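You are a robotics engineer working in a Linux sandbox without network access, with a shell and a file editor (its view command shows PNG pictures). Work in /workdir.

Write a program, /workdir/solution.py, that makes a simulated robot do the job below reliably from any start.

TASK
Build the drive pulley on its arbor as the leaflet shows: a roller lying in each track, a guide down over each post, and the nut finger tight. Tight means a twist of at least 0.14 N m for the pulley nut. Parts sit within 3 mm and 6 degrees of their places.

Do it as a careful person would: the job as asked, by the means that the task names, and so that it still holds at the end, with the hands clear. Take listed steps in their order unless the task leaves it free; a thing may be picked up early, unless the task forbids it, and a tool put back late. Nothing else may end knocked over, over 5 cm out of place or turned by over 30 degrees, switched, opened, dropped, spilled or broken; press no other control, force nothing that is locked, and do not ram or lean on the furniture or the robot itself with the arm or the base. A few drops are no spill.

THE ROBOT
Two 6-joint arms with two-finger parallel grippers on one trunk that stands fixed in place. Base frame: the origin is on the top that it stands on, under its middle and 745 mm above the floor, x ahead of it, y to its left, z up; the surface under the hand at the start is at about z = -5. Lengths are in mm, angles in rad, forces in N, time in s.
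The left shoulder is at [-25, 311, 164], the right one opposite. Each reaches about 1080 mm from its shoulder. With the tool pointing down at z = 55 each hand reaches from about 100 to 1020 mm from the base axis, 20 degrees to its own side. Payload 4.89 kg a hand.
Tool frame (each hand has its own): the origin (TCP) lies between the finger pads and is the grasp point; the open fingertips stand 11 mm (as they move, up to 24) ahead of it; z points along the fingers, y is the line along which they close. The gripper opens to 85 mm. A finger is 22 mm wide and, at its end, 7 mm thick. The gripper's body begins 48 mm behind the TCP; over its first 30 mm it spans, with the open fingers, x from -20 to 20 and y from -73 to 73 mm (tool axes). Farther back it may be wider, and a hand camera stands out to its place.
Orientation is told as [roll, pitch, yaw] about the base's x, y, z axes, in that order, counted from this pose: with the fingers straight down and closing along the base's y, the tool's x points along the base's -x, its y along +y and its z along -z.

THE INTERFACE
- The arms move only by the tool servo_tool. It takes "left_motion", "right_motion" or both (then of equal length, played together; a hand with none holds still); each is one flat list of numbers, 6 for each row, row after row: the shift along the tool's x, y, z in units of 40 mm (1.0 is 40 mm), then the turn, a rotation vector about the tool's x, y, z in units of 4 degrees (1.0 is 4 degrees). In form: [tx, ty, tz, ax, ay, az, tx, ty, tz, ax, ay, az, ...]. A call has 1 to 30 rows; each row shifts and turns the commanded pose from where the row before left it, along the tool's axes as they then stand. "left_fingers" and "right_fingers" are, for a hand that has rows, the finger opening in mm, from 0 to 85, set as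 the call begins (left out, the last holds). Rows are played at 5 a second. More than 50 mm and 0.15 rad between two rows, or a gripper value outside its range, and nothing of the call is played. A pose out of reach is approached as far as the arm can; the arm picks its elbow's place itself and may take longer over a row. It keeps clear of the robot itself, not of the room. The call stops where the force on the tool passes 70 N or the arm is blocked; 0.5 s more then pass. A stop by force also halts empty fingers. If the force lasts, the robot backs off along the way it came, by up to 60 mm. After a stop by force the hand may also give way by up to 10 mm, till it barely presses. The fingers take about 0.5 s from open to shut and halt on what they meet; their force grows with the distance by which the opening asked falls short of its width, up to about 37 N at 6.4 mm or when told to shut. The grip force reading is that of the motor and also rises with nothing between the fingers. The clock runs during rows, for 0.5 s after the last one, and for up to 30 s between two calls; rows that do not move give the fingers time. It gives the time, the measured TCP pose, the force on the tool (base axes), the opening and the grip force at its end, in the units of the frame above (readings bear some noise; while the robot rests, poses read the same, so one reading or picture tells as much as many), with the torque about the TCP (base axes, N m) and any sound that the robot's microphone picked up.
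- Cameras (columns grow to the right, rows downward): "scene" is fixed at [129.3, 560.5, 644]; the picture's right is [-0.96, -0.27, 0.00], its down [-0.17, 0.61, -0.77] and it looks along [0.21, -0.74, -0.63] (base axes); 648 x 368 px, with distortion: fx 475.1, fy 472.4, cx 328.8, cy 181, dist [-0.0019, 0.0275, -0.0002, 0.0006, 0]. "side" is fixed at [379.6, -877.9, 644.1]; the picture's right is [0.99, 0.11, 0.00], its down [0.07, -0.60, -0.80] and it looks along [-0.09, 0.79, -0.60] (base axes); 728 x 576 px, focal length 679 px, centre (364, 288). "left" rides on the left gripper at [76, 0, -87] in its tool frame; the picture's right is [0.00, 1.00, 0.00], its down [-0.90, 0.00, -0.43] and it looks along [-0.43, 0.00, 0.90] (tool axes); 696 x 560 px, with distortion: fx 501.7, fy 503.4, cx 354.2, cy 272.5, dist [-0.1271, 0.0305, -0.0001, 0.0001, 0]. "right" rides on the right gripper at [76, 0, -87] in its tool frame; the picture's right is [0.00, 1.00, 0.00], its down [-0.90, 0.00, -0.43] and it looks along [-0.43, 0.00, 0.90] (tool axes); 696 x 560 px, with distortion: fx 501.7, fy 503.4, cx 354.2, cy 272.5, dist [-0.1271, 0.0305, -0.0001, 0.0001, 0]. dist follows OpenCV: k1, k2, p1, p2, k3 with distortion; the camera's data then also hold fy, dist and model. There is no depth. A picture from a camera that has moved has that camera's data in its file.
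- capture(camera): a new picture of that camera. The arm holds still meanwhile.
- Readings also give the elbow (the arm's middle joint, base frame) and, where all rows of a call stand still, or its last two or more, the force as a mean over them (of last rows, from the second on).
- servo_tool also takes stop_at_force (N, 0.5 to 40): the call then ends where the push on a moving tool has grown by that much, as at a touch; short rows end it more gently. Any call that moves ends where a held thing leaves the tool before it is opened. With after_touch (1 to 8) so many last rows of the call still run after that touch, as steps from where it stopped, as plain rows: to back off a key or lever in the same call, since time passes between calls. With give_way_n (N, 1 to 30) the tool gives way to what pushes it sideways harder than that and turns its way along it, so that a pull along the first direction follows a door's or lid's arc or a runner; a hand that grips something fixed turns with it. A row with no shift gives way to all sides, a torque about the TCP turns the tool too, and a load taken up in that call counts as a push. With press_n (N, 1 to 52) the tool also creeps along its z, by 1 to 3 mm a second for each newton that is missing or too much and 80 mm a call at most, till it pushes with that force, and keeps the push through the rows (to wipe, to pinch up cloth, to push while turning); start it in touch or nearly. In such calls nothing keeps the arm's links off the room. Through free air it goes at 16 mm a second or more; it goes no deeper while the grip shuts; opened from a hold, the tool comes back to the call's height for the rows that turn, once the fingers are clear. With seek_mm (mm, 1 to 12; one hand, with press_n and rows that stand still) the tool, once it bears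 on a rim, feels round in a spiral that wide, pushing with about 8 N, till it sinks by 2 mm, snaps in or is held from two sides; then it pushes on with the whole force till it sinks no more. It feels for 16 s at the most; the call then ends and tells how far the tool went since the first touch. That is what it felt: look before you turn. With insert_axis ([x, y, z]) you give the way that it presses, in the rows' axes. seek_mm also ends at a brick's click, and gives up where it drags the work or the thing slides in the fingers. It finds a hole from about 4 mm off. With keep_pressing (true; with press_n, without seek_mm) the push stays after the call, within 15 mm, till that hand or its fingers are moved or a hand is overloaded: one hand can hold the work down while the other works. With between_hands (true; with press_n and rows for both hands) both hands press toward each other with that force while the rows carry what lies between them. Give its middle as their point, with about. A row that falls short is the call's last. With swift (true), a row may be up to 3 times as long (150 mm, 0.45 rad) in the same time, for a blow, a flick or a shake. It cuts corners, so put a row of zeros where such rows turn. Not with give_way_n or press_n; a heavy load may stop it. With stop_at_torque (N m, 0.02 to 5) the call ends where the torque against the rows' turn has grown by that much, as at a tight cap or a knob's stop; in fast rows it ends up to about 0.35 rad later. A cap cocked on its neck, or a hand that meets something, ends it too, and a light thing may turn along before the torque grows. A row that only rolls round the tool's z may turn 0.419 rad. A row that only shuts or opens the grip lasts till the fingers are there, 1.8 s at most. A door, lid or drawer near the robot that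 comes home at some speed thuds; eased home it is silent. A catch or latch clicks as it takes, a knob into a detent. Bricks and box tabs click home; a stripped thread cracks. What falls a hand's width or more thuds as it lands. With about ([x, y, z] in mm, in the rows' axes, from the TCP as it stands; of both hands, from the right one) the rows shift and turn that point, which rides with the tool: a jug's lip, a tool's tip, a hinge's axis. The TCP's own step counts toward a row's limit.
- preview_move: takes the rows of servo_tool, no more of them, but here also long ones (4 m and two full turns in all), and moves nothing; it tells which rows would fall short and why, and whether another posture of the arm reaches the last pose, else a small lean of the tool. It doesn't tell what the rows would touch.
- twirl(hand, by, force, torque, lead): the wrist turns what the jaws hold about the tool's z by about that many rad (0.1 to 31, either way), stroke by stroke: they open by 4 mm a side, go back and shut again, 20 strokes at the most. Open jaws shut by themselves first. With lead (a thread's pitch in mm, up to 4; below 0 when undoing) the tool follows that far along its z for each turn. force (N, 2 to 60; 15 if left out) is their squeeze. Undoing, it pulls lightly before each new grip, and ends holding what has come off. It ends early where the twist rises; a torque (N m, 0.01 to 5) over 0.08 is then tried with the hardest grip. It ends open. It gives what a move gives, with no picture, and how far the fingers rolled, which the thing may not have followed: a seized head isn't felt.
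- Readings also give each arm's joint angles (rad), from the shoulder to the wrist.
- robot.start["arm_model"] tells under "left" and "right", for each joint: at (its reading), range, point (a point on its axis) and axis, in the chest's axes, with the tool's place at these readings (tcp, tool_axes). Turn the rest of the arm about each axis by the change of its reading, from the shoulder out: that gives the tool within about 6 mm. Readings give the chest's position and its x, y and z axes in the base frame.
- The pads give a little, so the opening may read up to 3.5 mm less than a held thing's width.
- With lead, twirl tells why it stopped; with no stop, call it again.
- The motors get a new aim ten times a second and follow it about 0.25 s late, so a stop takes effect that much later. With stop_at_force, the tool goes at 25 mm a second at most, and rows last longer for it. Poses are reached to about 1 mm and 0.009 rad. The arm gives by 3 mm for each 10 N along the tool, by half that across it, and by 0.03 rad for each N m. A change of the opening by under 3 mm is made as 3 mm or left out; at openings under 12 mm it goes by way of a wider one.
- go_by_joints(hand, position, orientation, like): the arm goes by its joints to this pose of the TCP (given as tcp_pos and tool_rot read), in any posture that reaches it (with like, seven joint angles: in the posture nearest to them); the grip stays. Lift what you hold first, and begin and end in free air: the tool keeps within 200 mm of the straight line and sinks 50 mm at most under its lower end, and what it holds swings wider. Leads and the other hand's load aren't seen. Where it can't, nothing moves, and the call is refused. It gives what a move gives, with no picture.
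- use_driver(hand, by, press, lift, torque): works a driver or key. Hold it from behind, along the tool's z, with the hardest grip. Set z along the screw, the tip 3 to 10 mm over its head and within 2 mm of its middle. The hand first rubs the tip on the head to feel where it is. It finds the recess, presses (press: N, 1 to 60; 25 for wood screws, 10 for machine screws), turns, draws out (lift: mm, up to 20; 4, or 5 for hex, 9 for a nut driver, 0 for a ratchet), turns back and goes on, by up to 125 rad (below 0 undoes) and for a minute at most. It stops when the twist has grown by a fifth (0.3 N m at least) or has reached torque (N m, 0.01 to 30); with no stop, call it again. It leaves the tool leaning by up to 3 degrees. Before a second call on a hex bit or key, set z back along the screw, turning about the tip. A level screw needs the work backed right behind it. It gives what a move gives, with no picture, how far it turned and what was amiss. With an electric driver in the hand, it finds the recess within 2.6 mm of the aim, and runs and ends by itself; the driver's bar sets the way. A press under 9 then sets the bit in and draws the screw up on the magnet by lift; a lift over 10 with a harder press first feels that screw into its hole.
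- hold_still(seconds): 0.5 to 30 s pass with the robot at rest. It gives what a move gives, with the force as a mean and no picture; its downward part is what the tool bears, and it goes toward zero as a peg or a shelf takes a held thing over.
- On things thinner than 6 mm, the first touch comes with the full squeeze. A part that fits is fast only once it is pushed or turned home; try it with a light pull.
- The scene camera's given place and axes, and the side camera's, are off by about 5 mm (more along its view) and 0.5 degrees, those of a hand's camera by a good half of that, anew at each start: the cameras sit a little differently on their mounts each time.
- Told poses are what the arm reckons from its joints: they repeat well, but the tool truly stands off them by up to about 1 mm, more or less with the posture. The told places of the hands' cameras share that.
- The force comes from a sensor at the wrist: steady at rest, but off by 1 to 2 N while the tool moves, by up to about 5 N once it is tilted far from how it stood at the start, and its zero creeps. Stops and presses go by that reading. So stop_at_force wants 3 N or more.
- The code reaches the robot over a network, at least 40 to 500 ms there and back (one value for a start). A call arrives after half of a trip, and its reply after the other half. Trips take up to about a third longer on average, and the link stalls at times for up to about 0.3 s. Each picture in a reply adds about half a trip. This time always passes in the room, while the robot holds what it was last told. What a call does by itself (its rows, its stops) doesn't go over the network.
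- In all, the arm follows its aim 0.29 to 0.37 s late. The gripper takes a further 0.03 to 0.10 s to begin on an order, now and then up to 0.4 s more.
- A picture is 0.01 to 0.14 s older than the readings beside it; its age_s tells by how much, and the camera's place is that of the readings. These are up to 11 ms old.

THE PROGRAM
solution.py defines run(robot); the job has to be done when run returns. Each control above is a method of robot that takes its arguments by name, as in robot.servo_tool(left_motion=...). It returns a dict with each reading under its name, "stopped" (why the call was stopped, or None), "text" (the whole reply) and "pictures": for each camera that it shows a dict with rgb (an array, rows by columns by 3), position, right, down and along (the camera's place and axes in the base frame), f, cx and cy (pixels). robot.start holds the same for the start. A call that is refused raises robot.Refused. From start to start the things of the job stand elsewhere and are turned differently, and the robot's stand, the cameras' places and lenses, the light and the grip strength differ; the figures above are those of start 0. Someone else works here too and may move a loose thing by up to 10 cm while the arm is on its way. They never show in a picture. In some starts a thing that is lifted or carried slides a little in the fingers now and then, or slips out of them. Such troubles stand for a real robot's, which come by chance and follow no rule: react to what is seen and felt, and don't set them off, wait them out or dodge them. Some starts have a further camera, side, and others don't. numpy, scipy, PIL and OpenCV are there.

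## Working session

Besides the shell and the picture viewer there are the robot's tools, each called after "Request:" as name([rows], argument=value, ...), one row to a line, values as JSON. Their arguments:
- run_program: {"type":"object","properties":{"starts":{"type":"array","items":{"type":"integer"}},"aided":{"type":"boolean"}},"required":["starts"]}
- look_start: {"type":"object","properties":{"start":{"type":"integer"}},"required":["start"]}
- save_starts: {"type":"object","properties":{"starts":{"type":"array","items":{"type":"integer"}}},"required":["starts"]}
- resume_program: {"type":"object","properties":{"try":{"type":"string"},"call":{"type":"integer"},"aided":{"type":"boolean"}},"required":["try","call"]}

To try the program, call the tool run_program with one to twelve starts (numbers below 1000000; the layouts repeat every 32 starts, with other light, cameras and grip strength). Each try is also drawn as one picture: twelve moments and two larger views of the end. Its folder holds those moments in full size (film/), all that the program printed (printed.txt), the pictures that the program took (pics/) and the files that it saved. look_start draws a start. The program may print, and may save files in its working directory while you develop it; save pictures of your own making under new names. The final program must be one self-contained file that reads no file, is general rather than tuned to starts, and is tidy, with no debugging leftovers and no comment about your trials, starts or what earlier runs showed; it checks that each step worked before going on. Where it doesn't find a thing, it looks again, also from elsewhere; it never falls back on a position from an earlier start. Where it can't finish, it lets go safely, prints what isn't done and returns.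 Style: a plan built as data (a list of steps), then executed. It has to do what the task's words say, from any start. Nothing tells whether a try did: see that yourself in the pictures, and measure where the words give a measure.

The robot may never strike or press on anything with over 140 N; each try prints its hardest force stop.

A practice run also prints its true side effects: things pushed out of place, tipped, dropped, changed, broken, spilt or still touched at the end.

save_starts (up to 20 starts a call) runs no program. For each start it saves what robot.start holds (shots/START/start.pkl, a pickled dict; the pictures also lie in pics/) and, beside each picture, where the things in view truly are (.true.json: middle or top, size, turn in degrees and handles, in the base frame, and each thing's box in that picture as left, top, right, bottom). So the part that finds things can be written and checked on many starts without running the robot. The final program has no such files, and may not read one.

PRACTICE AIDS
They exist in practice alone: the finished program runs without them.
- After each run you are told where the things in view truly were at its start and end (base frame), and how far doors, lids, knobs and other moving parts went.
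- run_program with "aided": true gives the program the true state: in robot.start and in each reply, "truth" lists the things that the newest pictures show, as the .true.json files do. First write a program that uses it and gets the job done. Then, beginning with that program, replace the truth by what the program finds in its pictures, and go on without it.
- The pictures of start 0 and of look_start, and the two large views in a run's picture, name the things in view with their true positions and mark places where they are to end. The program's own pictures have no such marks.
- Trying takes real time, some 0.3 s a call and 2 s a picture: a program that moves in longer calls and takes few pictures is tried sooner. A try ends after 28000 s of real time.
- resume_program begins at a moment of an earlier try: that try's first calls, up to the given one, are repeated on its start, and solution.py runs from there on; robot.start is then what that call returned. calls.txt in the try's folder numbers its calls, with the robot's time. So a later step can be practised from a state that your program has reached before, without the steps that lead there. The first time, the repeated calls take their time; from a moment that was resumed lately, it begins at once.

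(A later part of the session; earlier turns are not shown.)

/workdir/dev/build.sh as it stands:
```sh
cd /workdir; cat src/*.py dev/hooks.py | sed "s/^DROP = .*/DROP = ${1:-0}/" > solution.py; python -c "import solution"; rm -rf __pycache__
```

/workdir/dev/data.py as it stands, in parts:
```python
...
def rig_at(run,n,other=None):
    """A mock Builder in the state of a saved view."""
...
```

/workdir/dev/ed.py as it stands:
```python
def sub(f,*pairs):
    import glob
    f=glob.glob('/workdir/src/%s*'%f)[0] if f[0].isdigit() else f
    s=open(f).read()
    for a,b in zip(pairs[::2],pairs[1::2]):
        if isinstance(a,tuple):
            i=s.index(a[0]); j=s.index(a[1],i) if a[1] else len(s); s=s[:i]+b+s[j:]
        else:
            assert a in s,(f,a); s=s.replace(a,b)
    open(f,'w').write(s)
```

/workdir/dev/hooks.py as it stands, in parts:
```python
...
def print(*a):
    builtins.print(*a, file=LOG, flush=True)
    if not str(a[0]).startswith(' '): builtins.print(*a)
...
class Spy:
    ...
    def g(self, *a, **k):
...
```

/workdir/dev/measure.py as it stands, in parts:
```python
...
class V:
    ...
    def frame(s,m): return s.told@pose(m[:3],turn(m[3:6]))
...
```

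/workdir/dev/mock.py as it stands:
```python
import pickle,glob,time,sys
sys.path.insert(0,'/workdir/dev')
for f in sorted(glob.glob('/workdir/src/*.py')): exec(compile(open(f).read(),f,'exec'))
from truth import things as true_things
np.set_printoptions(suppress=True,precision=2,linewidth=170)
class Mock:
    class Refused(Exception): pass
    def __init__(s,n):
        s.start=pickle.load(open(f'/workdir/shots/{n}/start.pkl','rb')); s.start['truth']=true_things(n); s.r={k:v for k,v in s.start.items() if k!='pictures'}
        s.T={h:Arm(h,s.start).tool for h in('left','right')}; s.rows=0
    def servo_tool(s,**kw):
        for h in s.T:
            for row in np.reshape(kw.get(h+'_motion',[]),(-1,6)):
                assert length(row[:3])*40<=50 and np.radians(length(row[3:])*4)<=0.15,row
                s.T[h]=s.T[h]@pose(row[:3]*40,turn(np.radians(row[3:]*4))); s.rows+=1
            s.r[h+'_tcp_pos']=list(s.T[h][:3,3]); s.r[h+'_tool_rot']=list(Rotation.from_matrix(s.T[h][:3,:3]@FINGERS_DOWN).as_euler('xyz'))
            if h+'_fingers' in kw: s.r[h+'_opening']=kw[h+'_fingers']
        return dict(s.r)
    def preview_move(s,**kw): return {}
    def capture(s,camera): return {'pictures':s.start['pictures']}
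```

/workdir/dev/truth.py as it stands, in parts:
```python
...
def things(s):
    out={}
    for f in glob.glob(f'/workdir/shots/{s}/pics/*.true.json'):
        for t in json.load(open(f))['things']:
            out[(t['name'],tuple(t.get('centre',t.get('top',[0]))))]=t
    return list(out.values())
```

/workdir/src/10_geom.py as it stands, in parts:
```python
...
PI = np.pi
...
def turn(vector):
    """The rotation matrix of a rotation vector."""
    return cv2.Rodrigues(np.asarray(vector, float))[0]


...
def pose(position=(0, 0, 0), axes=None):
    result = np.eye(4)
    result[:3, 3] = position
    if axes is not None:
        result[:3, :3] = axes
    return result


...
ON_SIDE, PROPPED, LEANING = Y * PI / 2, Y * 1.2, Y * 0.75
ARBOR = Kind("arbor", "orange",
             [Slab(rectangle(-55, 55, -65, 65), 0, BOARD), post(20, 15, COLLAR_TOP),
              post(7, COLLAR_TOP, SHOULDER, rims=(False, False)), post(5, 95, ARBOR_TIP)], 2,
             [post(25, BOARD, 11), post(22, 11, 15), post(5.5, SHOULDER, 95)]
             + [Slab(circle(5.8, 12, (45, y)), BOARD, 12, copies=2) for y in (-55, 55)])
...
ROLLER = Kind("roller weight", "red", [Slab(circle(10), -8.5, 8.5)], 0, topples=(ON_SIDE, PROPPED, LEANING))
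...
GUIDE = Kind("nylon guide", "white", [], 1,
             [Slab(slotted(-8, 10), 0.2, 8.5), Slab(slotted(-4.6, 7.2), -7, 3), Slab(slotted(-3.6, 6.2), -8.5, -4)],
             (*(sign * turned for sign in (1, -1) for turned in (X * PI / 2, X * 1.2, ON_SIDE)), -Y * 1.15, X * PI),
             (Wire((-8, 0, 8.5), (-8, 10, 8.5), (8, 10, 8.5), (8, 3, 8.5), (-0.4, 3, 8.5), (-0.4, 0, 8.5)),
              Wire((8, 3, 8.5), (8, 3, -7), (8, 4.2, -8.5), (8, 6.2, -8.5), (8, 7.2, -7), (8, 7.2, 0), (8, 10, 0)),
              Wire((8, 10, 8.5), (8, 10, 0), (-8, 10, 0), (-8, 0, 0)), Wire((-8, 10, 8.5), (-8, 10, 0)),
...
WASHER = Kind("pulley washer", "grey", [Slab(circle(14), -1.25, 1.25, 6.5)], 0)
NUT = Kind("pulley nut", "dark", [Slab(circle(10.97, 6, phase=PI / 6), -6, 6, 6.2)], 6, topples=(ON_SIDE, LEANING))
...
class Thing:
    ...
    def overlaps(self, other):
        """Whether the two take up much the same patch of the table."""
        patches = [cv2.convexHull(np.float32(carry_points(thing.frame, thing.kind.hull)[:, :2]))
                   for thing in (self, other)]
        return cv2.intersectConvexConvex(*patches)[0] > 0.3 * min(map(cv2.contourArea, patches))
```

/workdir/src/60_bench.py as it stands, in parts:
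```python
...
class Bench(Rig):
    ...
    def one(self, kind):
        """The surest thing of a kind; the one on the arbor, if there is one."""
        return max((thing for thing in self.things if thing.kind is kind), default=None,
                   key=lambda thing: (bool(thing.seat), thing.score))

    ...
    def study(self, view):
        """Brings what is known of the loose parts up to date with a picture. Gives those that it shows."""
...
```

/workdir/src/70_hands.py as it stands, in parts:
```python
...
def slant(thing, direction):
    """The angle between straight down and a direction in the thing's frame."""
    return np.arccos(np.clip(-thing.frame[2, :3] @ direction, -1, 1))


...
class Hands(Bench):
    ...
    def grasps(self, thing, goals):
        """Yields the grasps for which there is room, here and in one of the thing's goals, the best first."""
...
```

```bash
cd /workdir/dev; python - <<'E'
from ed import sub
sub('60', 'if board.score > 0.5 and not self.one(board.kind):', 'if not self.one(board.kind) and not any(board.overlaps(thing) for thing in self.things):')
E
cat exp.sh exp_head.py; head -c 1500 exp.py
cat > t.py <<'E'
from data import *
b,arm,v=rig_at('029_start39',105); b.astray[GUIDE]=0
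print([(t.kind.name,t.place,round(t.score,2)) for t in b.study(v)])
ar=b.one(ARBOR)
for r,ang in ((55,3.9),(45,3.1),(38,0),(38,1.6),(45,4.7),(36,3.5)):
  for k,top in ((GUIDE,X*PI),(ROLLER,ON_SIDE),(NUT,0*Z),(WASHER,0*Z)):
    ax=turn(Z*np.random.rand()*6)@turn(top); t=Thing(k,pose(ar.place+[r*np.cos(ang),r*np.sin(ang),8.3-(k.hull@ax[2]).min()],ax)); b.things.append(t); t0=time.time()
    print(r,ang,k.name,[(g.arm.name,round(float(g.cost),1),g.opening,round(float(slant(t,g.frame[:3,2])),2)) for g in itertools.islice(b.grasps(t,()),1)],round(time.time()-t0)); b.things.remove(t)
E
./py t.py
```

```text
cd /workdir; cat src/*.py dev/hooks.py dev/exp_head.py dev/exp.py > solution.py; python -c "import solution"; rm -rf __pycache__

def begin(robot):
    robot.start = {**pickle.load(open('/workdir/shots/2/start.pkl','rb')), **robot.start}
    b = Builder(robot); return b, b.arms[0]
def truth(b, arm, *names):
    b.snap(arm)
    for t in DEV['truth']:
        if any(n in t['name'] for n in names): print('   truth', t['name'], t['centre'], t['yaw'], t['tilt'], t['foot_top_z'])
def run(robot):
    DEV['T']=1
    b, arm = begin(robot)
    y=arm.tool[:3,1]*[1,1,0]
    g=pinch(unit(y),-Z,27,np.array([367.7,-57.2,89+25]))
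    b.play(arm,line(arm.tool,g,10,0.08)+[g],27)
    b.advance(arm,shifted(g,-32*Z))
    truth(b, arm, 'half')
    g=arm.tool
    for k in range(1,15):
        s=b.play(arm,[shifted(g,-(3*k-1.5)*Z)]+[shifted(g,-3*k*Z)]*3)
        truth(b, arm, 'half')
        if s or arm.force[2]>50: break
    b.withdraw(arm,60)
    truth(b, arm, 'half','bush')
[('pulley nut', array([437.47,  71.62,   0.37]), 0.81)]
55 3.9 nylon guide [('left', 34.4, 34, 0.65)] 1
55 3.9 roller weight [('left', 19.6, 34, 0.8)] 3
55 3.9 pulley nut [('left', 21.3, 33, 0.8)] 3
55 3.9 pulley washer [] 0
45 3.1 nylon guide [('right', 34.5, 30, 0.8)] 1
45 3.1 roller weight [] 14
45 3.1 pulley nut [('right', 31.9, 35, 0.95)] 4
45 3.1 pulley washer [] 0
38 0 nylon guide [] 3
38 0 roller weight [] 14
38 0 pulley nut [] 8
38 0 pulley washer [] 0
38 1.6 nylon guide [] 4
38 1.6 roller weight [] 15
38 1.6 pulley nut [] 9
38 1.6 pulley washer [] 0
45 4.7 nylon guide [('right', 38.9, 30, 0.95)] 2
45 4.7 roller weight [('right', 31.8, 25, 0.95)] 8
45 4.7 pulley nut [] 9
45 4.7 pulley washer [] 0
36 3.5 nylon guide [] 4
36 3.5 roller weight [] 16
36 3.5 pulley nut [] 9
36 3.5 pulley washer [] 0
```

```bash
cd /workdir/dev; python - <<'E'
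from ed import sub
sub('70', '(-0.95, -0.8, -0.65, -0.4, -0.2, 0, 0.2, 0.4, 0.65, 0.8, 0.95)', 'TILTS',
'HOVER = 50.0', 'TILTS = (0, *np.outer((0.2, 0.4, 0.65, 0.8, 0.95, 1.13), (-1, 1)).flat)\nHOVER = 50.0',
'asides = (0, -6.5, 6.5, -11.5, 11.5)[:5 if flat_sided else 3]', 'asides = (0, -3.3, 3.3, -6.5, 6.5, -11.5, 11.5)[:7 if flat_sided else 5]',
'if last_tilt > 1.0 or', 'if last_tilt > (1.2 if still_to_do == 24 else 1.0) or')
E
./py t.py
```

```text
[('pulley nut', array([437.47,  71.62,   0.37]), 0.81)]
55 3.9 nylon guide [('left', 32.9, 25, 0.95)] 2
55 3.9 roller weight [('right', 8.7, 22, 0.5)] 2
55 3.9 pulley nut [('left', 22.9, 35, 0.95)] 7
55 3.9 pulley washer [] 0
45 3.1 nylon guide [('left', 35.9, 30, 1.13)] 2
45 3.1 roller weight [('right', 22.8, 34, 0.95)] 8
45 3.1 pulley nut [('right', 28.6, 35, 0.95)] 8
45 3.1 pulley washer [] 0
38 0 nylon guide [] 7
38 0 roller weight [] 28
38 0 pulley nut [] 17
38 0 pulley washer [] 0
38 1.6 nylon guide [] 7
38 1.6 roller weight [('right', 57.4, 34, 1.13)] 26
38 1.6 pulley nut [('right', 35.4, 35, 0.95)] 8
38 1.6 pulley washer [] 0
45 4.7 nylon guide [('left', 37.8, 34, 0.95)] 3
45 4.7 roller weight [('left', 61.2, 34, 1.13)] 27
45 4.7 pulley nut [('right', 29.2, 35, 0.95)] 9
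45 4.7 pulley washer [] 0
36 3.5 nylon guide [('right', 37.5, 34, 1.13)] 3
36 3.5 roller weight [] 29
36 3.5 pulley nut [('left', 52.6, 33, 1.13)] 18
36 3.5 pulley washer [] 0
```

```bash
cd /workdir/dev; sh build.sh 0.3; grep -n "^DROP" ../solution.py; python -m pyflakes ../solution.py 2>&1 | head
```

```text
1902:DROP = 0.3
python3.13: No module named pyflakes
```

Request:
run_program(starts=[23,55,34,35,36,37,38,39,40,42,45,46], aided=true)

```text
start 23: the program ran to its end; ended at 2259 s after 1228 calls; force stops 0; side effects: none; picture: runs/030_start23/film.png
truly, at the start (base frame, mm): black spacer ring middle [371.0, -188.0, 16.0], turned -88.0 degrees; steel bush middle [339.0, -224.0, 16.0], turned 97.0 degrees; pulley half middle [124.0, 180.0, 18.0], turned 73.0 degrees; ramp plate middle [295.0, 145.0, 3.0], turned 126.0 degrees; pulley washer middle [373.0, -238.0, 16.0], turned -88.0 degrees; roller weight middle [234.0, -388.0, 7.0], turned -56.0 degrees; roller weight middle [461.0, -166.0, 7.0], turned 32.0 degrees; roller weight middle [132.0, 29.0, 7.0], turned 123.0 degrees; roller weight middle [184.0, -110.0, 7.0], turned 143.0 degrees; roller weight middle [171.0, -207.0, 5.0], turned 111.0 degrees; roller weight middle [414.0, -105.0, 7.0], turned -149.0 degrees; nylon guide middle [150.0, -221.0, 5.0], turned 180.0 degrees; nylon guide middle [433.0, -40.0, 5.0], turned -116.0 degrees; nylon guide middle [146.0, -371.0, 5.0], turned 15.0 degrees; pulley nut middle [206.0, -32.0, 3.0], turned -129.0 degrees; leaflet middle [610.0, -20.0, 130.0], turned -93.0 degrees
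truly, at the end (base frame, mm): black spacer ring middle [311.0, -55.0, 28.0], turned -81.0 degrees; steel bush middle [311.0, -56.0, 47.0], turned 90.0 degrees; pulley half middle [311.0, -56.0, 51.0], turned 47.0 degrees; ramp plate middle [310.0, -55.0, 71.0], turned 47.0 degrees; pulley washer middle [360.0, -221.0, 6.0], turned -65.0 degrees; roller weight middle [330.0, -36.0, 53.0], turned 139.0 degrees; roller weight middle [292.0, -76.0, 53.0], turned -43.0 degrees; roller weight middle [339.0, -63.0, 53.0], turned -103.0 degrees; roller weight middle [319.0, -83.0, 53.0], turned 18.0 degrees; roller weight middle [303.0, -29.0, 53.0], turned 18.0 degrees; roller weight middle [284.0, -49.0, 53.0], turned 77.0 degrees; nylon guide middle [320.0, -15.0, 67.0], turned 77.0 degrees; nylon guide middle [271.0, -68.0, 67.0], turned -163.0 degrees; nylon guide middle [341.0, -84.0, 67.0], turned -43.0 degrees; pulley nut middle [206.0, -32.0, 3.0], turned -129.0 degrees; ring board middle [373.0, -248.0, 6.0], turned -88.0 degrees
! #141 v34 place: TEST DROP steel bush at r 110
! #222 v55 place: stopped in row 13 (left hand): the held thing left the tool; the commanded pose is now the
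! #309 v75 place: stopped in row 5 (left hand): the held thing left the tool; the commanded pose is now the 
! #410 v94 place: TEST DROP roller weight at r 80
! #655 v152 place: TEST DROP nylon guide at r 50
! #828 v190 fetch: the nylon guide could not be brought the right way up
! #1026 v231 place: TEST DROP pulley washer at r 178
! #1057 v238 place: stopped in row 9 (right hand): the held thing left the tool; the commanded pose is now the
! #1087 v245 take: the fingers missed the pulley washer
! #1115 v252 take: the fingers missed the pulley washer
! #1143 v259 take: the fingers missed the pulley washer
! #1171 v266 take: the fingers missed the pulley washer
! #1200 v273 take: the fingers missed the pulley washer
! #1228 v280 take: the fingers missed the pulley washer
Could not put the washer on: the fingers missed the pulley washer.
Not done: put the washer on; screw the nut on finger tight; clear the hands away and check the pulley.
wall 3563 cpu 624 views 280 calls 1228

start 55: the program ran to its end; ended at 1623 s after 690 calls; force stops 0; side effects: none; picture: runs/030_start55/film.png
truly, at the start (base frame, mm): black spacer ring middle [371.0, -188.0, 12.0], turned -88.0 degrees; steel bush middle [339.0, -224.0, 11.0], turned 97.0 degrees; pulley half middle [124.0, 180.0, 14.0], turned 73.0 degrees; ramp plate middle [295.0, 145.0, -2.0], turned 126.0 degrees; pulley washer middle [373.0, -238.0, 11.0], turned -88.0 degrees; roller weight middle [234.0, -388.0, 2.0], turned -56.0 degrees; roller weight middle [461.0, -166.0, 2.0], turned 32.0 degrees; roller weight middle [132.0, 29.0, 2.0], turned 123.0 degrees; roller weight middle [184.0, -110.0, 2.0], turned 143.0 degrees; roller weight middle [171.0, -207.0, 1.0], turned 111.0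 degrees; roller weight middle [414.0, -105.0, 2.0], turned -149.0 degrees; nylon guide middle [150.0, -221.0, 1.0], turned 180.0 degrees; nylon guide middle [433.0, -40.0, 1.0], turned -116.0 degrees; nylon guide middle [146.0, -371.0, 1.0], turned 15.0 degrees; pulley nut middle [206.0, -32.0, -2.0], turned -129.0 degrees; leaflet middle [610.0, -20.0, 125.0], turned -93.0 degrees
truly, at the end (base frame, mm): black spacer ring middle [310.0, -55.0, 24.0], turned -81.0 degrees; steel bush middle [311.0, -56.0, 42.0], turned 90.0 degrees; pulley half middle [311.0, -56.0, 47.0], turned 47.0 degrees; ramp plate middle [292.0, 7.0, 42.0], turned 28.0 degrees; pulley washer middle [373.0, -238.0, 11.0], turned -88.0 degrees; roller weight middle [330.0, -35.0, 48.0], turned 137.0 degrees; roller weight middle [284.0, -49.0, 48.0], turned 77.0 degrees; roller weight middle [339.0, -62.0, 48.0], turned -103.0 degrees; roller weight middle [292.0, -77.0, 48.0], turned 136.0 degrees; roller weight middle [319.0, -82.0, 48.0], turned -162.0 degrees; roller weight middle [303.0, -30.0, 48.0], turned 17.0 degrees; nylon guide middle [150.0, -221.0, 1.0], turned 180.0 degrees; nylon guide middle [433.0, -40.0, 1.0], turned -116.0 degrees; pulley nut middle [206.0, -32.0, -2.0], turned -129.0 degrees
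! #142 v34 place: TEST DROP steel bush at r 5
! #360 v75 place: TEST DROP ramp plate at r 37
! #525 v123 fetch: no ramp plate was found within reach
! #690 v171 fetch: no ramp plate was found within reach
Could not put the ramp plate on: no ramp plate was found within reach.
Not done: put the ramp plate on; push a guide down over post 1; push a guide down over post 2; push a guide down over post 3; put the washer on; screw the nut on finger tight; clear the hands away and check the pulley.
wall 3055 cpu 544 views 171 calls 690

start 34: the program ran to its end; ended at 1229 s after 555 calls; force stops 0; side effects: none; picture: runs/030_start34/film.png
truly, at the start (base frame, mm): black spacer ring middle [449.0, -178.0, 18.0], turned -82.0 degrees; steel bush middle [405.0, -288.0, 16.0], turned -146.0 degrees; pulley half middle [185.0, 49.0, 20.0], turned -1.0 degrees; ramp plate middle [422.0, 116.0, 5.0], turned -83.0 degrees; pulley washer middle [456.0, -228.0, 18.0], turned -82.0 degrees; roller weight middle [274.0, -64.0, 8.0], turned -70.0 degrees; roller weight middle [539.0, -103.0, 8.0], turned 21.0 degrees; roller weight middle [225.0, -64.0, 8.0], turned 4.0 degrees; roller weight middle [163.0, -65.0, 8.0], turned 126.0 degrees; roller weight middle [463.0, -84.0, 8.0], turned 71.0 degrees; roller weight middle [164.0, -225.0, 8.0], turned -90.0 degrees; nylon guide middle [522.0, 92.0, 7.0], turned 74.0 degrees; nylon guide middle [330.0, 43.0, 7.0], turned -158.0 degrees; nylon guide middle [418.0, -445.0, 7.0], turned -166.0 degrees; pulley nut middle [296.0, 201.0, 4.0], turned 136.0 degrees; leaflet middle [691.0, 22.0, 131.0], turned -78.0 degrees
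truly, at the end (base frame, mm): black spacer ring middle [368.0, -57.0, 30.0], turned 167.0 degrees; steel bush middle [368.0, -57.0, 49.0], turned -163.0 degrees; pulley half middle [368.0, -56.0, 53.0], turned -9.0 degrees; ramp plate middle [368.0, -57.0, 72.0], turned -128.0 degrees; pulley washer middle [368.0, -57.0, 80.0], turned 74.0 degrees; roller weight middle [379.0, -83.0, 54.0], turned -158.0 degrees; roller weight middle [358.0, -30.0, 54.0], turned 21.0 degrees; roller weight middle [386.0, -35.0, 54.0], turned -38.0 degrees; roller weight middle [351.0, -78.0, 54.0], turned 141.0 degrees; roller weight middle [341.0, -52.0, 54.0], turned 81.0 degrees; roller weight middle [396.0, -61.0, 54.0], turned -97.0 degrees; nylon guide middle [363.0, -98.0, 69.0], turned -98.0 degrees; nylon guide middle [336.0, -31.0, 69.0], turned 141.0 degrees; nylon guide middle [407.0, -41.0, 69.0], turned 22.0 degrees; pulley nut middle [368.0, -57.0, 87.0], turned 94.0 degrees; roller board middle [327.0, -254.0, 4.0], turned -83.0 degrees
! #133 v33 place: TEST DROP black spacer ring at r 34
! #184 v43 place: TEST DROP steel bush at r 1
! #384 v83 place: TEST DROP roller weight at r 107
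The pulley is built.
wall 2283 cpu 254 views 117 calls 555

start 35: the program ran to its end; ended at 1275 s after 564 calls; force stops 0; side effects: none; picture: runs/030_start35/film.png
truly, at the start (base frame, mm): black spacer ring middle [410.0, -218.0, 16.0], turned -52.0 degrees; steel bush middle [344.0, -87.0, 14.0], turned -35.0 degrees; pulley half middle [84.0, -93.0, 18.0], turned -45.0 degrees; ramp plate middle [252.0, 130.0, 3.0], turned -118.0 degrees; pulley washer middle [440.0, -257.0, 16.0], turned -52.0 degrees; roller weight middle [193.0, -358.0, 6.0], turned 122.0 degrees; roller weight middle [215.0, -13.0, 6.0], turned 24.0 degrees; roller weight middle [270.0, -177.0, 14.0], turned -146.0 degrees; roller weight middle [100.0, -233.0, 6.0], turned -107.0 degrees; roller weight middle [281.0, -1.0, 6.0], turned 25.0 degrees; roller weight middle [445.0, -114.0, 6.0], turned -134.0 degrees; nylon guide middle [164.0, -205.0, 5.0], turned -88.0 degrees; nylon guide middle [379.0, -112.0, 5.0], turned 21.0 degrees; nylon guide middle [413.0, -427.0, 5.0], turned 67.0 degrees; pulley nut middle [170.0, 65.0, 2.0], turned 60.0 degrees; leaflet middle [550.0, -21.0, 129.0], turned -52.0 degrees
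truly, at the end (base frame, mm): black spacer ring middle [256.0, -149.0, 28.0], turned -91.0 degrees; steel bush middle [256.0, -149.0, 47.0], turned 81.0 degrees; pulley half middle [256.0, -148.0, 51.0], turned 40.0 degrees; ramp plate middle [256.0, -149.0, 70.0], turned -80.0 degrees; pulley washer middle [256.0, -149.0, 77.0], turned -178.0 degrees; roller weight middle [250.0, -121.0, 52.0], turned 10.0 degrees; roller weight middle [235.0, -167.0, 52.0], turned 130.0 degrees; roller weight middle [260.0, -176.0, 52.0], turned -170.0 degrees; roller weight middle [230.0, -139.0, 52.0], turned 70.0 degrees; roller weight middle [278.0, -130.0, 52.0], turned -50.0 degrees; nylon guide middle [283.0, -180.0, 67.0], turned -50.0 degrees; nylon guide middle [270.0, -110.0, 67.0], turned 71.0 degrees; nylon guide middle [215.0, -156.0, 67.0], turned -170.0 degrees; pulley nut middle [256.0, -149.0, 85.0], turned 20.0 degrees; roller board middle [325.0, -337.0, 2.0], turned -51.0 degrees; ring board middle [447.0, -266.0, 5.0], turned -52.0 degrees
! #138 v33 place: TEST DROP steel bush at r 74
! #237 v52 place: stopped in row 12 (right hand): the held thing left the tool; the commanded pose is now th
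The pulley is built.
wall 2626 cpu 323 views 122 calls 564

start 36: the program ran to its end; ended at 1508 s after 658 calls; force stops 0; side effects: none; picture: runs/030_start36/film.png
truly, at the start (base frame, mm): black spacer ring middle [467.0, -152.0, 19.0], turned -76.0 degrees; steel bush middle [504.0, 20.0, 16.0], turned 120.0 degrees; pulley half middle [145.0, 226.0, 21.0], turned -21.0 degrees; ramp plate middle [330.0, 164.0, 5.0], turned -121.0 degrees; pulley washer middle [479.0, -201.0, 18.0], turned -76.0 degrees; roller weight middle [497.0, -427.0, 9.0], turned 28.0 degrees; roller weight middle [343.0, -101.0, 17.0], turned 69.0 degrees; roller weight middle [568.0, -282.0, 9.0], turned -64.0 degrees; roller weight middle [499.0, -39.0, 9.0], turned -164.0 degrees; roller weight middle [248.0, -65.0, 9.0], turned 75.0 degrees; roller weight middle [395.0, -396.0, 9.0], turned 38.0 degrees; nylon guide middle [253.0, 38.0, 8.0], turned 81.0 degrees; nylon guide middle [389.0, 61.0, 8.0], turned 165.0 degrees; nylon guide middle [245.0, -352.0, 8.0], turned 29.0 degrees; pulley nut middle [445.0, 117.0, 5.0], turned -89.0 degrees; ring board middle [481.0, -211.0, 8.0], turned -76.0 degrees
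truly, at the end (base frame, mm): black spacer ring middle [386.0, -52.0, 31.0], turned -92.0 degrees; steel bush middle [386.0, -53.0, 49.0], turned -28.0 degrees; pulley half middle [386.0, -53.0, 54.0], turned 53.0 degrees; ramp plate middle [386.0, -53.0, 73.0], turned 53.0 degrees; pulley washer middle [385.0, -53.0, 80.0], turned -158.0 degrees; roller weight middle [376.0, -27.0, 55.0], turned 23.0 degrees; roller weight middle [370.0, -75.0, 55.0], turned 143.0 degrees; roller weight middle [358.0, -49.0, 55.0], turned -96.0 degrees; roller weight middle [403.0, -30.0, 55.0], turned -37.0 degrees; roller weight middle [397.0, -78.0, 55.0], turned 22.0 degrees; roller weight middle [413.0, -56.0, 55.0], turned 83.0 degrees; nylon guide middle [419.0, -78.0, 70.0], turned -37.0 degrees; nylon guide middle [391.0, -11.0, 70.0], turned 83.0 degrees; nylon guide middle [348.0, -69.0, 70.0], turned -157.0 degrees; pulley nut middle [386.0, -52.0, 87.0], turned -139.0 degrees; ring board middle [481.0, -211.0, 8.0], turned -76.0 degrees
! #138 v34 place: TEST DROP steel bush at r 103
! #193 v45 place: TEST DROP pulley half at r 131
! #224 v53 take: the pulley half slipped out of the fingers
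! #362 v81 place: TEST DROP roller weight at r 19
! #586 v126 place: TEST DROP pulley nut at r 81
! #614 v133 take: the pulley nut slipped out of the fingers
The pulley is built.
wall 2689 cpu 309 views 143 calls 658

start 37: the program ran to its end; ended at 1467 s after 689 calls; force stops 0; side effects: va roller1 on the floor; va roller4 on the floor; picture: runs/030_start37/film.png
truly, at the start (base frame, mm): black spacer ring middle [406.0, -114.0, 15.0], turned -75.0 degrees; steel bush middle [479.0, -40.0, 13.0], turned 144.0 degrees; pulley half middle [113.0, 84.0, 17.0], turned 14.0 degrees; ramp plate middle [326.0, 205.0, 2.0], turned 173.0 degrees; pulley washer middle [419.0, -163.0, 15.0], turned -75.0 degrees; roller weight middle [136.0, -60.0, 5.0], turned -147.0 degrees; roller weight middle [370.0, -296.0, 5.0], turned 21.0 degrees; roller weight middle [542.0, -120.0, 5.0], turned 140.0 degrees; roller weight middle [228.0, 43.0, 5.0], turned 50.0 degrees; roller weight middle [379.0, 18.0, 13.0], turned 48.0 degrees; roller weight middle [225.0, -72.0, 5.0], turned -35.0 degrees; nylon guide middle [234.0, -10.0, 4.0], turned 110.0 degrees; nylon guide middle [490.0, 67.0, 4.0], turned -71.0 degrees; nylon guide middle [326.0, 110.0, 4.0], turned 100.0 degrees; pulley nut middle [430.0, 19.0, 1.0], turned -162.0 degrees; ring board middle [421.0, -172.0, 4.0], turned -75.0 degrees
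truly, at the end (base frame, mm): black spacer ring middle [337.0, 9.0, 27.0], turned -86.0 degrees; steel bush middle [337.0, 9.0, 46.0], turned 158.0 degrees; pulley half middle [337.0, 9.0, 50.0], turned 11.0 degrees; ramp plate middle [326.0, 205.0, 2.0], turned 173.0 degrees; pulley washer middle [419.0, -163.0, 15.0], turned -75.0 degrees; roller weight middle [346.0, 36.0, 51.0], turned 163.0 degrees; roller weight middle [-337.0, -2241.0, -735.0], turned -6.0 degrees; roller weight middle [318.0, 30.0, 51.0], turned -138.0 degrees; roller weight middle [310.0, 3.0, 51.0], turned 101.0 degrees; roller weight middle [554.0, 1361.0, -735.0], turned 168.0 degrees; roller weight middle [328.0, -18.0, 51.0], turned 160.0 degrees; nylon guide middle [234.0, -10.0, 4.0], turned 110.0 degrees; nylon guide middle [490.0, 67.0, 4.0], turned -71.0 degrees; nylon guide middle [326.0, 110.0, 4.0], turned 100.0 degrees; pulley nut middle [392.0, 327.0, 1.0], turned 91.0 degrees
! #248 v53 place: TEST DROP roller weight at r 51
! #348 v78 place: TEST DROP roller weight at r 123
! #522 v124 fetch: no roller weight was found within reach
! #689 v171 fetch: no roller weight was found within reach
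Could not lay a roller in track 5: no roller weight was found within reach.
Not done: lay a roller in track 5; lay a roller in track 6; put the ramp plate on; push a guide down over post 1; push a guide down over post 2; push a guide down over post 3; put the washer on; screw the nut on finger tight; clear the hands away and check the pulley.
wall 2918 cpu 495 views 171 calls 689

start 38: the program ran to its end; ended at 1495 s after 720 calls; force stops 0; side effects: none; picture: runs/030_start38/film.png
truly, at the start (base frame, mm): black spacer ring middle [433.0, -190.0, 18.0], turned -78.0 degrees; steel bush middle [495.0, 54.0, 16.0], turned -17.0 degrees; pulley half middle [189.0, 6.0, 20.0], turned 101.0 degrees; ramp plate middle [273.0, 256.0, 5.0], turned 38.0 degrees; pulley washer middle [443.0, -239.0, 18.0], turned -78.0 degrees; roller weight middle [265.0, 90.0, 8.0], turned -100.0 degrees; roller weight middle [414.0, 15.0, 8.0], turned 39.0 degrees; roller weight middle [552.0, -227.0, 8.0], turned 172.0 degrees; roller weight middle [270.0, -327.0, 16.0], turned 79.0 degrees; roller weight middle [103.0, -175.0, 8.0], turned 4.0 degrees; roller weight middle [463.0, 6.0, 8.0], turned -61.0 degrees; nylon guide middle [164.0, -246.0, 7.0], turned 21.0 degrees; nylon guide middle [372.0, 131.0, 7.0], turned 10.0 degrees; nylon guide middle [471.0, -86.0, 7.0], turned -163.0 degrees; pulley nut middle [317.0, 46.0, 5.0], turned 88.0 degrees; leaflet middle [634.0, 67.0, 131.0], turned -75.0 degrees
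truly, at the end (base frame, mm): black spacer ring middle [334.0, -62.0, 30.0], turned 162.0 degrees; steel bush middle [334.0, -62.0, 49.0], turned -35.0 degrees; pulley half middle [334.0, -62.0, 53.0], turned 72.0 degrees; ramp plate middle [334.0, -62.0, 72.0], turned -48.0 degrees; pulley washer middle [334.0, -62.0, 80.0], turned 18.0 degrees; roller weight middle [316.0, -41.0, 55.0], turned -138.0 degrees; roller weight middle [352.0, -82.0, 54.0], turned -138.0 degrees; roller weight middle [326.0, -88.0, 55.0], turned 162.0 degrees; roller weight middle [307.0, -67.0, 54.0], turned -78.0 degrees; roller weight middle [362.0, -56.0, 55.0], turned 102.0 degrees; roller weight middle [343.0, -35.0, 55.0], turned -18.0 degrees; nylon guide middle [373.0, -75.0, 69.0], turned -18.0 degrees; nylon guide middle [303.0, -90.0, 69.0], turned -138.0 degrees; nylon guide middle [325.0, -21.0, 69.0], turned 102.0 degrees; pulley nut middle [334.0, -62.0, 87.0], turned 144.0 degrees; roller board middle [308.0, -279.0, 4.0], turned -84.0 degrees
! #207 v47 place: TEST DROP roller weight at r 87
! #303 v70 place: TEST DROP roller weight at r 40
! #502 v114 place: TEST DROP nylon guide at r 123
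! #676 v152 place: TEST DROP pulley nut at r 49
The pulley is built.
wall 2867 cpu 375 views 162 calls 720

start 39: the program ran to its end; ended at 1625 s after 845 calls; force stops 0; side effects: none; picture: runs/030_start39/film.png
truly, at the start (base frame, mm): black spacer ring middle [475.0, -221.0, 14.0], turned -82.0 degrees; steel bush middle [209.0, -131.0, 12.0], turned -44.0 degrees; pulley half middle [188.0, 11.0, 16.0], turned 142.0 degrees; ramp plate middle [549.0, 224.0, 1.0], turned 53.0 degrees; pulley washer middle [482.0, -271.0, 14.0], turned -82.0 degrees; roller weight middle [324.0, -137.0, 5.0], turned 101.0 degrees; roller weight middle [506.0, -118.0, 5.0], turned 9.0 degrees; roller weight middle [555.0, -300.0, 5.0], turned 48.0 degrees; roller weight middle [557.0, -228.0, 5.0], turned 85.0 degrees; roller weight middle [525.0, -29.0, 5.0], turned 125.0 degrees; roller weight middle [445.0, -78.0, 13.0], turned 164.0 degrees; nylon guide middle [232.0, -210.0, 3.0], turned 8.0 degrees; nylon guide middle [575.0, -193.0, 3.0], turned 100.0 degrees; nylon guide middle [316.0, -57.0, 3.0], turned -117.0 degrees; pulley nut middle [434.0, 71.0, 1.0], turned -107.0 degrees; ring board middle [484.0, -281.0, 4.0], turned -82.0 degrees
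truly, at the end (base frame, mm): black spacer ring middle [410.0, -76.0, 26.0], turned 64.0 degrees; steel bush middle [410.0, -76.0, 45.0], turned -54.0 degrees; pulley half middle [410.0, -76.0, 49.0], turned -128.0 degrees; ramp plate middle [410.0, -77.0, 68.0], turned -8.0 degrees; pulley washer middle [410.0, -76.0, 76.0], turned -150.0 degrees; roller weight middle [420.0, -102.0, 50.0], turned 22.0 degrees; roller weight middle [400.0, -50.0, 51.0], turned 21.0 degrees; roller weight middle [427.0, -54.0, 51.0], turned 142.0 degrees; roller weight middle [392.0, -98.0, 51.0], turned -38.0 degrees; roller weight middle [382.0, -71.0, 51.0], turned -98.0 degrees; roller weight middle [438.0, -80.0, 51.0], turned 82.0 degrees; nylon guide middle [404.0, -117.0, 65.0], turned -98.0 degrees; nylon guide middle [377.0, -51.0, 65.0], turned 142.0 degrees; nylon guide middle [448.0, -61.0, 65.0], turned 22.0 degrees; pulley nut middle [409.0, -76.0, 83.0], turned 33.0 degrees; roller board middle [364.0, -272.0, 0.0], turned -84.0 degrees
! #172 v41 take: the pulley half slipped out of the fingers
! #233 v53 place: TEST DROP roller weight at r 26
! #358 v83 place: TEST DROP roller weight at r 69
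! #525 v123 place: TEST DROP nylon guide at r 41
! #555 v130 place: stopped in row 5 (right hand): the held thing left the tool; the commanded pose is now the
! #697 v162 place: stopped in row 7 (left hand): the held thing left the tool; the commanded pose is now the 
! #801 v184 place: stopped in row 5 (left hand): the held thing left the tool; the commanded pose is now the 
The pulley is built.
wall 2928 cpu 359 views 194 calls 845

start 40: the program ran to its end; ended at 2630 s after 1239 calls; force stops 0; side effects: none; picture: runs/030_start40/film.png
truly, at the start (base frame, mm): black spacer ring middle [416.0, -131.0, 11.0], turned -53.0 degrees; steel bush middle [94.0, -245.0, 9.0], turned 110.0 degrees; pulley half middle [216.0, 68.0, 13.0], turned 166.0 degrees; ramp plate middle [236.0, 284.0, -2.0], turned -161.0 degrees; pulley washer middle [447.0, -171.0, 11.0], turned -53.0 degrees; roller weight middle [293.0, -171.0, 11.0], turned 145.0 degrees; roller weight middle [288.0, -95.0, 9.0], turned -53.0 degrees; roller weight middle [182.0, -288.0, 1.0], turned 30.0 degrees; roller weight middle [424.0, -363.0, 1.0], turned 54.0 degrees; roller weight middle [377.0, -399.0, 1.0], turned 65.0 degrees; roller weight middle [273.0, -388.0, 1.0], turned 160.0 degrees; nylon guide middle [229.0, -278.0, 0.0], turned -48.0 degrees; nylon guide middle [73.0, 70.0, 0.0], turned -124.0 degrees; nylon guide middle [-49.0, 70.0, 0.0], turned 29.0 degrees; pulley nut middle [164.0, 231.0, -3.0], turned 127.0 degrees; leaflet middle [526.0, 30.0, 124.0], turned -54.0 degrees
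truly, at the end (base frame, mm): black spacer ring middle [244.0, -63.0, 23.0], turned 169.0 degrees; steel bush middle [244.0, -63.0, 42.0], turned 109.0 degrees; pulley half middle [244.0, -63.0, 46.0], turned 159.0 degrees; ramp plate middle [245.0, -63.0, 65.0], turned 159.0 degrees; pulley washer middle [245.0, -63.0, 73.0], turned 91.0 degrees; roller weight middle [240.0, -36.0, 47.0], turned 9.0 degrees; roller weight middle [271.0, -73.0, 47.0], turned -111.0 degrees; roller weight middle [223.0, -80.0, 47.0], turned 129.0 degrees; roller weight middle [218.0, -53.0, 47.0], turned -111.0 degrees; nylon guide middle [260.0, -24.0, 62.0], turned 69.0 degrees; nylon guide middle [204.0, -70.0, 62.0], turned -171.0 degrees; nylon guide middle [271.0, -95.0, 62.0], turned -51.0 degrees; pulley nut middle [245.0, -63.0, 80.0], turned 107.0 degrees; roller board middle [303.0, -234.0, -3.0], turned -55.0 degrees; ring board middle [453.0, -179.0, 0.0], turned -53.0 degrees; leaflet middle [526.0, 30.0, 124.0], turned -54.0 degrees
! #116 v30 place: TEST DROP black spacer ring at r 156
! #310 v68 place: TEST DROP roller weight at r 135
! #395 v88 place: TEST DROP ramp plate at r 23
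! #519 v112 place: the nylon guide would not go down
! #559 v116 place: the nylon guide would not go down
! #602 v120 place: the nylon guide would not go down
! #645 v124 place: the nylon guide would not go down
! #685 v128 place: the nylon guide would not go down
! #763 v138 place: TEST DROP nylon guide at r 110
! #864 v161 place: TEST DROP nylon guide at r 39
! #917 v174 take: the fingers missed the nylon guide
! #980 v190 take: the fingers met something on their way to the nylon guide
! #1063 v205 place: the nylon guide would not go down
! #1118 v214 place: the nylon guide would not go down
The pulley is built.
wall 3796 cpu 464 views 240 calls 1239

start 42: the program ran to its end; ended at 2193 s after 931 calls; force stops 0; side effects: none; picture: runs/030_start42/film.png
truly, at the start (base frame, mm): black spacer ring middle [436.0, -272.0, 13.0], turned -93.0 degrees; steel bush middle [288.0, -457.0, 11.0], turned 9.0 degrees; pulley half middle [233.0, -7.0, 15.0], turned 137.0 degrees; ramp plate middle [491.0, 63.0, 0.0], turned 99.0 degrees; pulley washer middle [433.0, -322.0, 13.0], turned -93.0 degrees; roller weight middle [311.0, -150.0, 4.0], turned -64.0 degrees; roller weight middle [433.0, -133.0, 12.0], turned -85.0 degrees; roller weight middle [521.0, -245.0, 4.0], turned -9.0 degrees; roller weight middle [285.0, -142.0, 4.0], turned -122.0 degrees; roller weight middle [504.0, -97.0, 4.0], turned 157.0 degrees; roller weight middle [181.0, -117.0, 4.0], turned -64.0 degrees; nylon guide middle [286.0, 146.0, 2.0], turned -32.0 degrees; nylon guide middle [483.0, -174.0, 2.0], turned 132.0 degrees; nylon guide middle [550.0, -293.0, 2.0], turned 17.0 degrees; pulley nut middle [505.0, 198.0, 0.0], turned 71.0 degrees; ring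 board middle [433.0, -332.0, 3.0], turned -93.0 degrees
truly, at the end (base frame, mm): black spacer ring middle [387.0, -135.0, 25.0], turned -35.0 degrees; steel bush middle [387.0, -135.0, 44.0], turned 37.0 degrees; pulley half middle [387.0, -134.0, 48.0], turned 117.0 degrees; ramp plate middle [458.0, -134.0, 41.0], turned 105.0 degrees; pulley washer middle [433.0, -322.0, 13.0], turned -93.0 degrees; roller weight middle [416.0, -136.0, 50.0], turned -94.0 degrees; roller weight middle [403.0, -111.0, 50.0], turned 147.0 degrees; roller weight middle [372.0, -158.0, 50.0], turned -33.0 degrees; roller weight middle [360.0, -133.0, 50.0], turned 87.0 degrees; roller weight middle [375.0, -109.0, 50.0], turned -154.0 degrees; roller weight middle [400.0, -159.0, 50.0], turned -153.0 degrees; nylon guide middle [286.0, 146.0, 2.0], turned -32.0 degrees; nylon guide middle [483.0, -174.0, 2.0], turned 132.0 degrees; nylon guide middle [550.0, -293.0, 2.0], turned 17.0 degrees; pulley nut middle [505.0, 198.0, 0.0], turned 71.0 degrees
! #172 v40 place: TEST DROP steel bush at r 130
! #232 v54 place: stopped in row 5 (right hand): the held thing left the tool; the commanded pose is now the
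! #360 v80 place: TEST DROP roller weight at r 50
! #423 v96 take: the fingers missed the roller weight
! #491 v113 place: TEST DROP roller weight at r 142
! #610 v142 place: TEST DROP ramp plate at r 8
! #772 v190 fetch: no ramp plate was found within reach
! #931 v238 fetch: no ramp plate was found within reach
Could not put the ramp plate on: no ramp plate was found within reach.
Not done: put the ramp plate on; push a guide down over post 1; push a guide down over post 2; push a guide down over post 3; put the washer on; screw the nut on finger tight; clear the hands away and check the pulley.
wall 3396 cpu 629 views 238 calls 931

start 45: the program ran to its end; ended at 1172 s after 575 calls; force stops 0; side effects: none; picture: runs/030_start45/film.png
truly, at the start (base frame, mm): black spacer ring middle [442.0, -186.0, 15.0], turned -86.0 degrees; steel bush middle [485.0, -91.0, 12.0], turned 40.0 degrees; pulley half middle [207.0, 139.0, 17.0], turned -163.0 degrees; ramp plate middle [393.0, 139.0, 1.0], turned -95.0 degrees; pulley washer middle [445.0, -236.0, 14.0], turned -86.0 degrees; roller weight middle [252.0, -253.0, 5.0], turned 25.0 degrees; roller weight middle [609.0, -306.0, 5.0], turned 88.0 degrees; roller weight middle [225.0, -80.0, 5.0], turned -161.0 degrees; roller weight middle [142.0, -224.0, 5.0], turned 11.0 degrees; roller weight middle [186.0, -141.0, 5.0], turned -20.0 degrees; roller weight middle [371.0, 12.0, 13.0], turned 149.0 degrees; nylon guide middle [217.0, 17.0, 4.0], turned 126.0 degrees; nylon guide middle [264.0, -5.0, 4.0], turned 66.0 degrees; nylon guide middle [207.0, -252.0, 4.0], turned 60.0 degrees; pulley nut middle [424.0, 279.0, 1.0], turned -5.0 degrees; leaflet middle [664.0, 69.0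, 128.0], turned -91.0 degrees
truly, at the end (base frame, mm): black spacer ring middle [360.0, -30.0, 27.0], turned 178.0 degrees; steel bush middle [360.0, -31.0, 45.0], turned 46.0 degrees; pulley half middle [360.0, -31.0, 50.0], turned -173.0 degrees; ramp plate middle [359.0, -30.0, 69.0], turned -172.0 degrees; pulley washer middle [360.0, -31.0, 76.0], turned -124.0 degrees; roller weight middle [377.0, -53.0, 51.0], turned 37.0 degrees; roller weight middle [343.0, -8.0, 51.0], turned 37.0 degrees; roller weight middle [332.0, -34.0, 51.0], turned -83.0 degrees; roller weight middle [388.0, -27.0, 51.0], turned 97.0 degrees; roller weight middle [350.0, -57.0, 51.0], turned 158.0 degrees; roller weight middle [370.0, -5.0, 51.0], turned 157.0 degrees; nylon guide middle [327.0, -56.0, 66.0], turned -143.0 degrees; nylon guide middle [398.0, -46.0, 66.0], turned -21.0 degrees; nylon guide middle [354.0, 11.0, 66.0], turned 98.0 degrees; pulley nut middle [360.0, -30.0, 84.0], turned -83.0 degrees; roller board middle [323.0, -228.0, 1.0], turned -82.0 degrees
! #201 v45 place: TEST DROP roller weight at r 39
The pulley is built.
wall 2206 cpu 233 views 131 calls 575

start 46: the program ran to its end; ended at 2080 s after 894 calls; force stops 0; side effects: none; picture: runs/030_start46/film.png
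truly, at the start (base frame, mm): black spacer ring middle [416.0, -128.0, 12.0], turned -83.0 degrees; steel bush middle [255.0, 8.0, 3.0], turned -82.0 degrees; pulley half middle [115.0, 128.0, 14.0], turned 33.0 degrees; ramp plate middle [414.0, 155.0, -2.0], turned -10.0 degrees; pulley washer middle [422.0, -177.0, 11.0], turned -83.0 degrees; roller weight middle [329.0, 32.0, 10.0], turned 41.0 degrees; roller weight middle [527.0, -182.0, 2.0], turned 131.0 degrees; roller weight middle [557.0, -300.0, 2.0], turned 88.0 degrees; roller weight middle [223.0, -34.0, 2.0], turned 157.0 degrees; roller weight middle [457.0, -57.0, 2.0], turned 91.0 degrees; roller weight middle [333.0, -358.0, 2.0], turned -140.0 degrees; nylon guide middle [495.0, 6.0, 1.0], turned -25.0 degrees; nylon guide middle [217.0, 129.0, 1.0], turned -176.0 degrees; nylon guide middle [311.0, 73.0, 1.0], turned -167.0 degrees; pulley nut middle [359.0, 276.0, -2.0], turned 54.0 degrees; ring board middle [423.0, -187.0, 1.0], turned -83.0 degrees
truly, at the end (base frame, mm): black spacer ring middle [344.0, -1.0, 24.0], turned -13.0 degrees; steel bush middle [345.0, -1.0, 42.0], turned 173.0 degrees; pulley half middle [345.0, -1.0, 47.0], turned 68.0 degrees; ramp plate middle [414.0, 155.0, -2.0], turned -10.0 degrees; pulley washer middle [422.0, -177.0, 11.0], turned -83.0 degrees; roller weight middle [339.0, 171.0, 1.0], turned 43.0 degrees; roller weight middle [317.0, -4.0, 48.0], turned -82.0 degrees; roller weight middle [363.0, -23.0, 48.0], turned 39.0 degrees; roller weight middle [328.0, 21.0, 48.0], turned -142.0 degrees; roller weight middle [334.0, -27.0, 48.0], turned -24.0 degrees; roller weight middle [359.0, -101.0, 1.0], turned -78.0 degrees; nylon guide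 middle [495.0, 6.0, 1.0], turned -25.0 degrees; nylon guide middle [205.0, 140.0, 1.0], turned 166.0 degrees; nylon guide middle [288.0, 205.0, 1.0], turned 67.0 degrees; pulley nut middle [359.0, 276.0, -2.0], turned 54.0 degrees
! #173 v40 place: TEST DROP steel bush at r 3
! #258 v58 place: TEST DROP pulley half at r 23
! #316 v69 place: TEST DROP roller weight at r 24
! #422 v96 place: TEST DROP roller weight at r 25
! #498 v116 place: stopped in row 10 (right hand): the held thing left the tool; the commanded pose is now th
! #710 v179 fetch: no roller weight was found within reach
! #894 v231 fetch: no roller weight was found within reach
Could not lay a roller in track 5: no roller weight was found within reach.
Not done: lay a roller in track 5; lay a roller in track 6; put the ramp plate on; push a guide down over post 1; push a guide down over post 2; push a guide down over post 3; put the washer on; screw the nut on finger tight; clear the hands away and check the pulley.
wall 3451 cpu 706 views 231 calls 894
```

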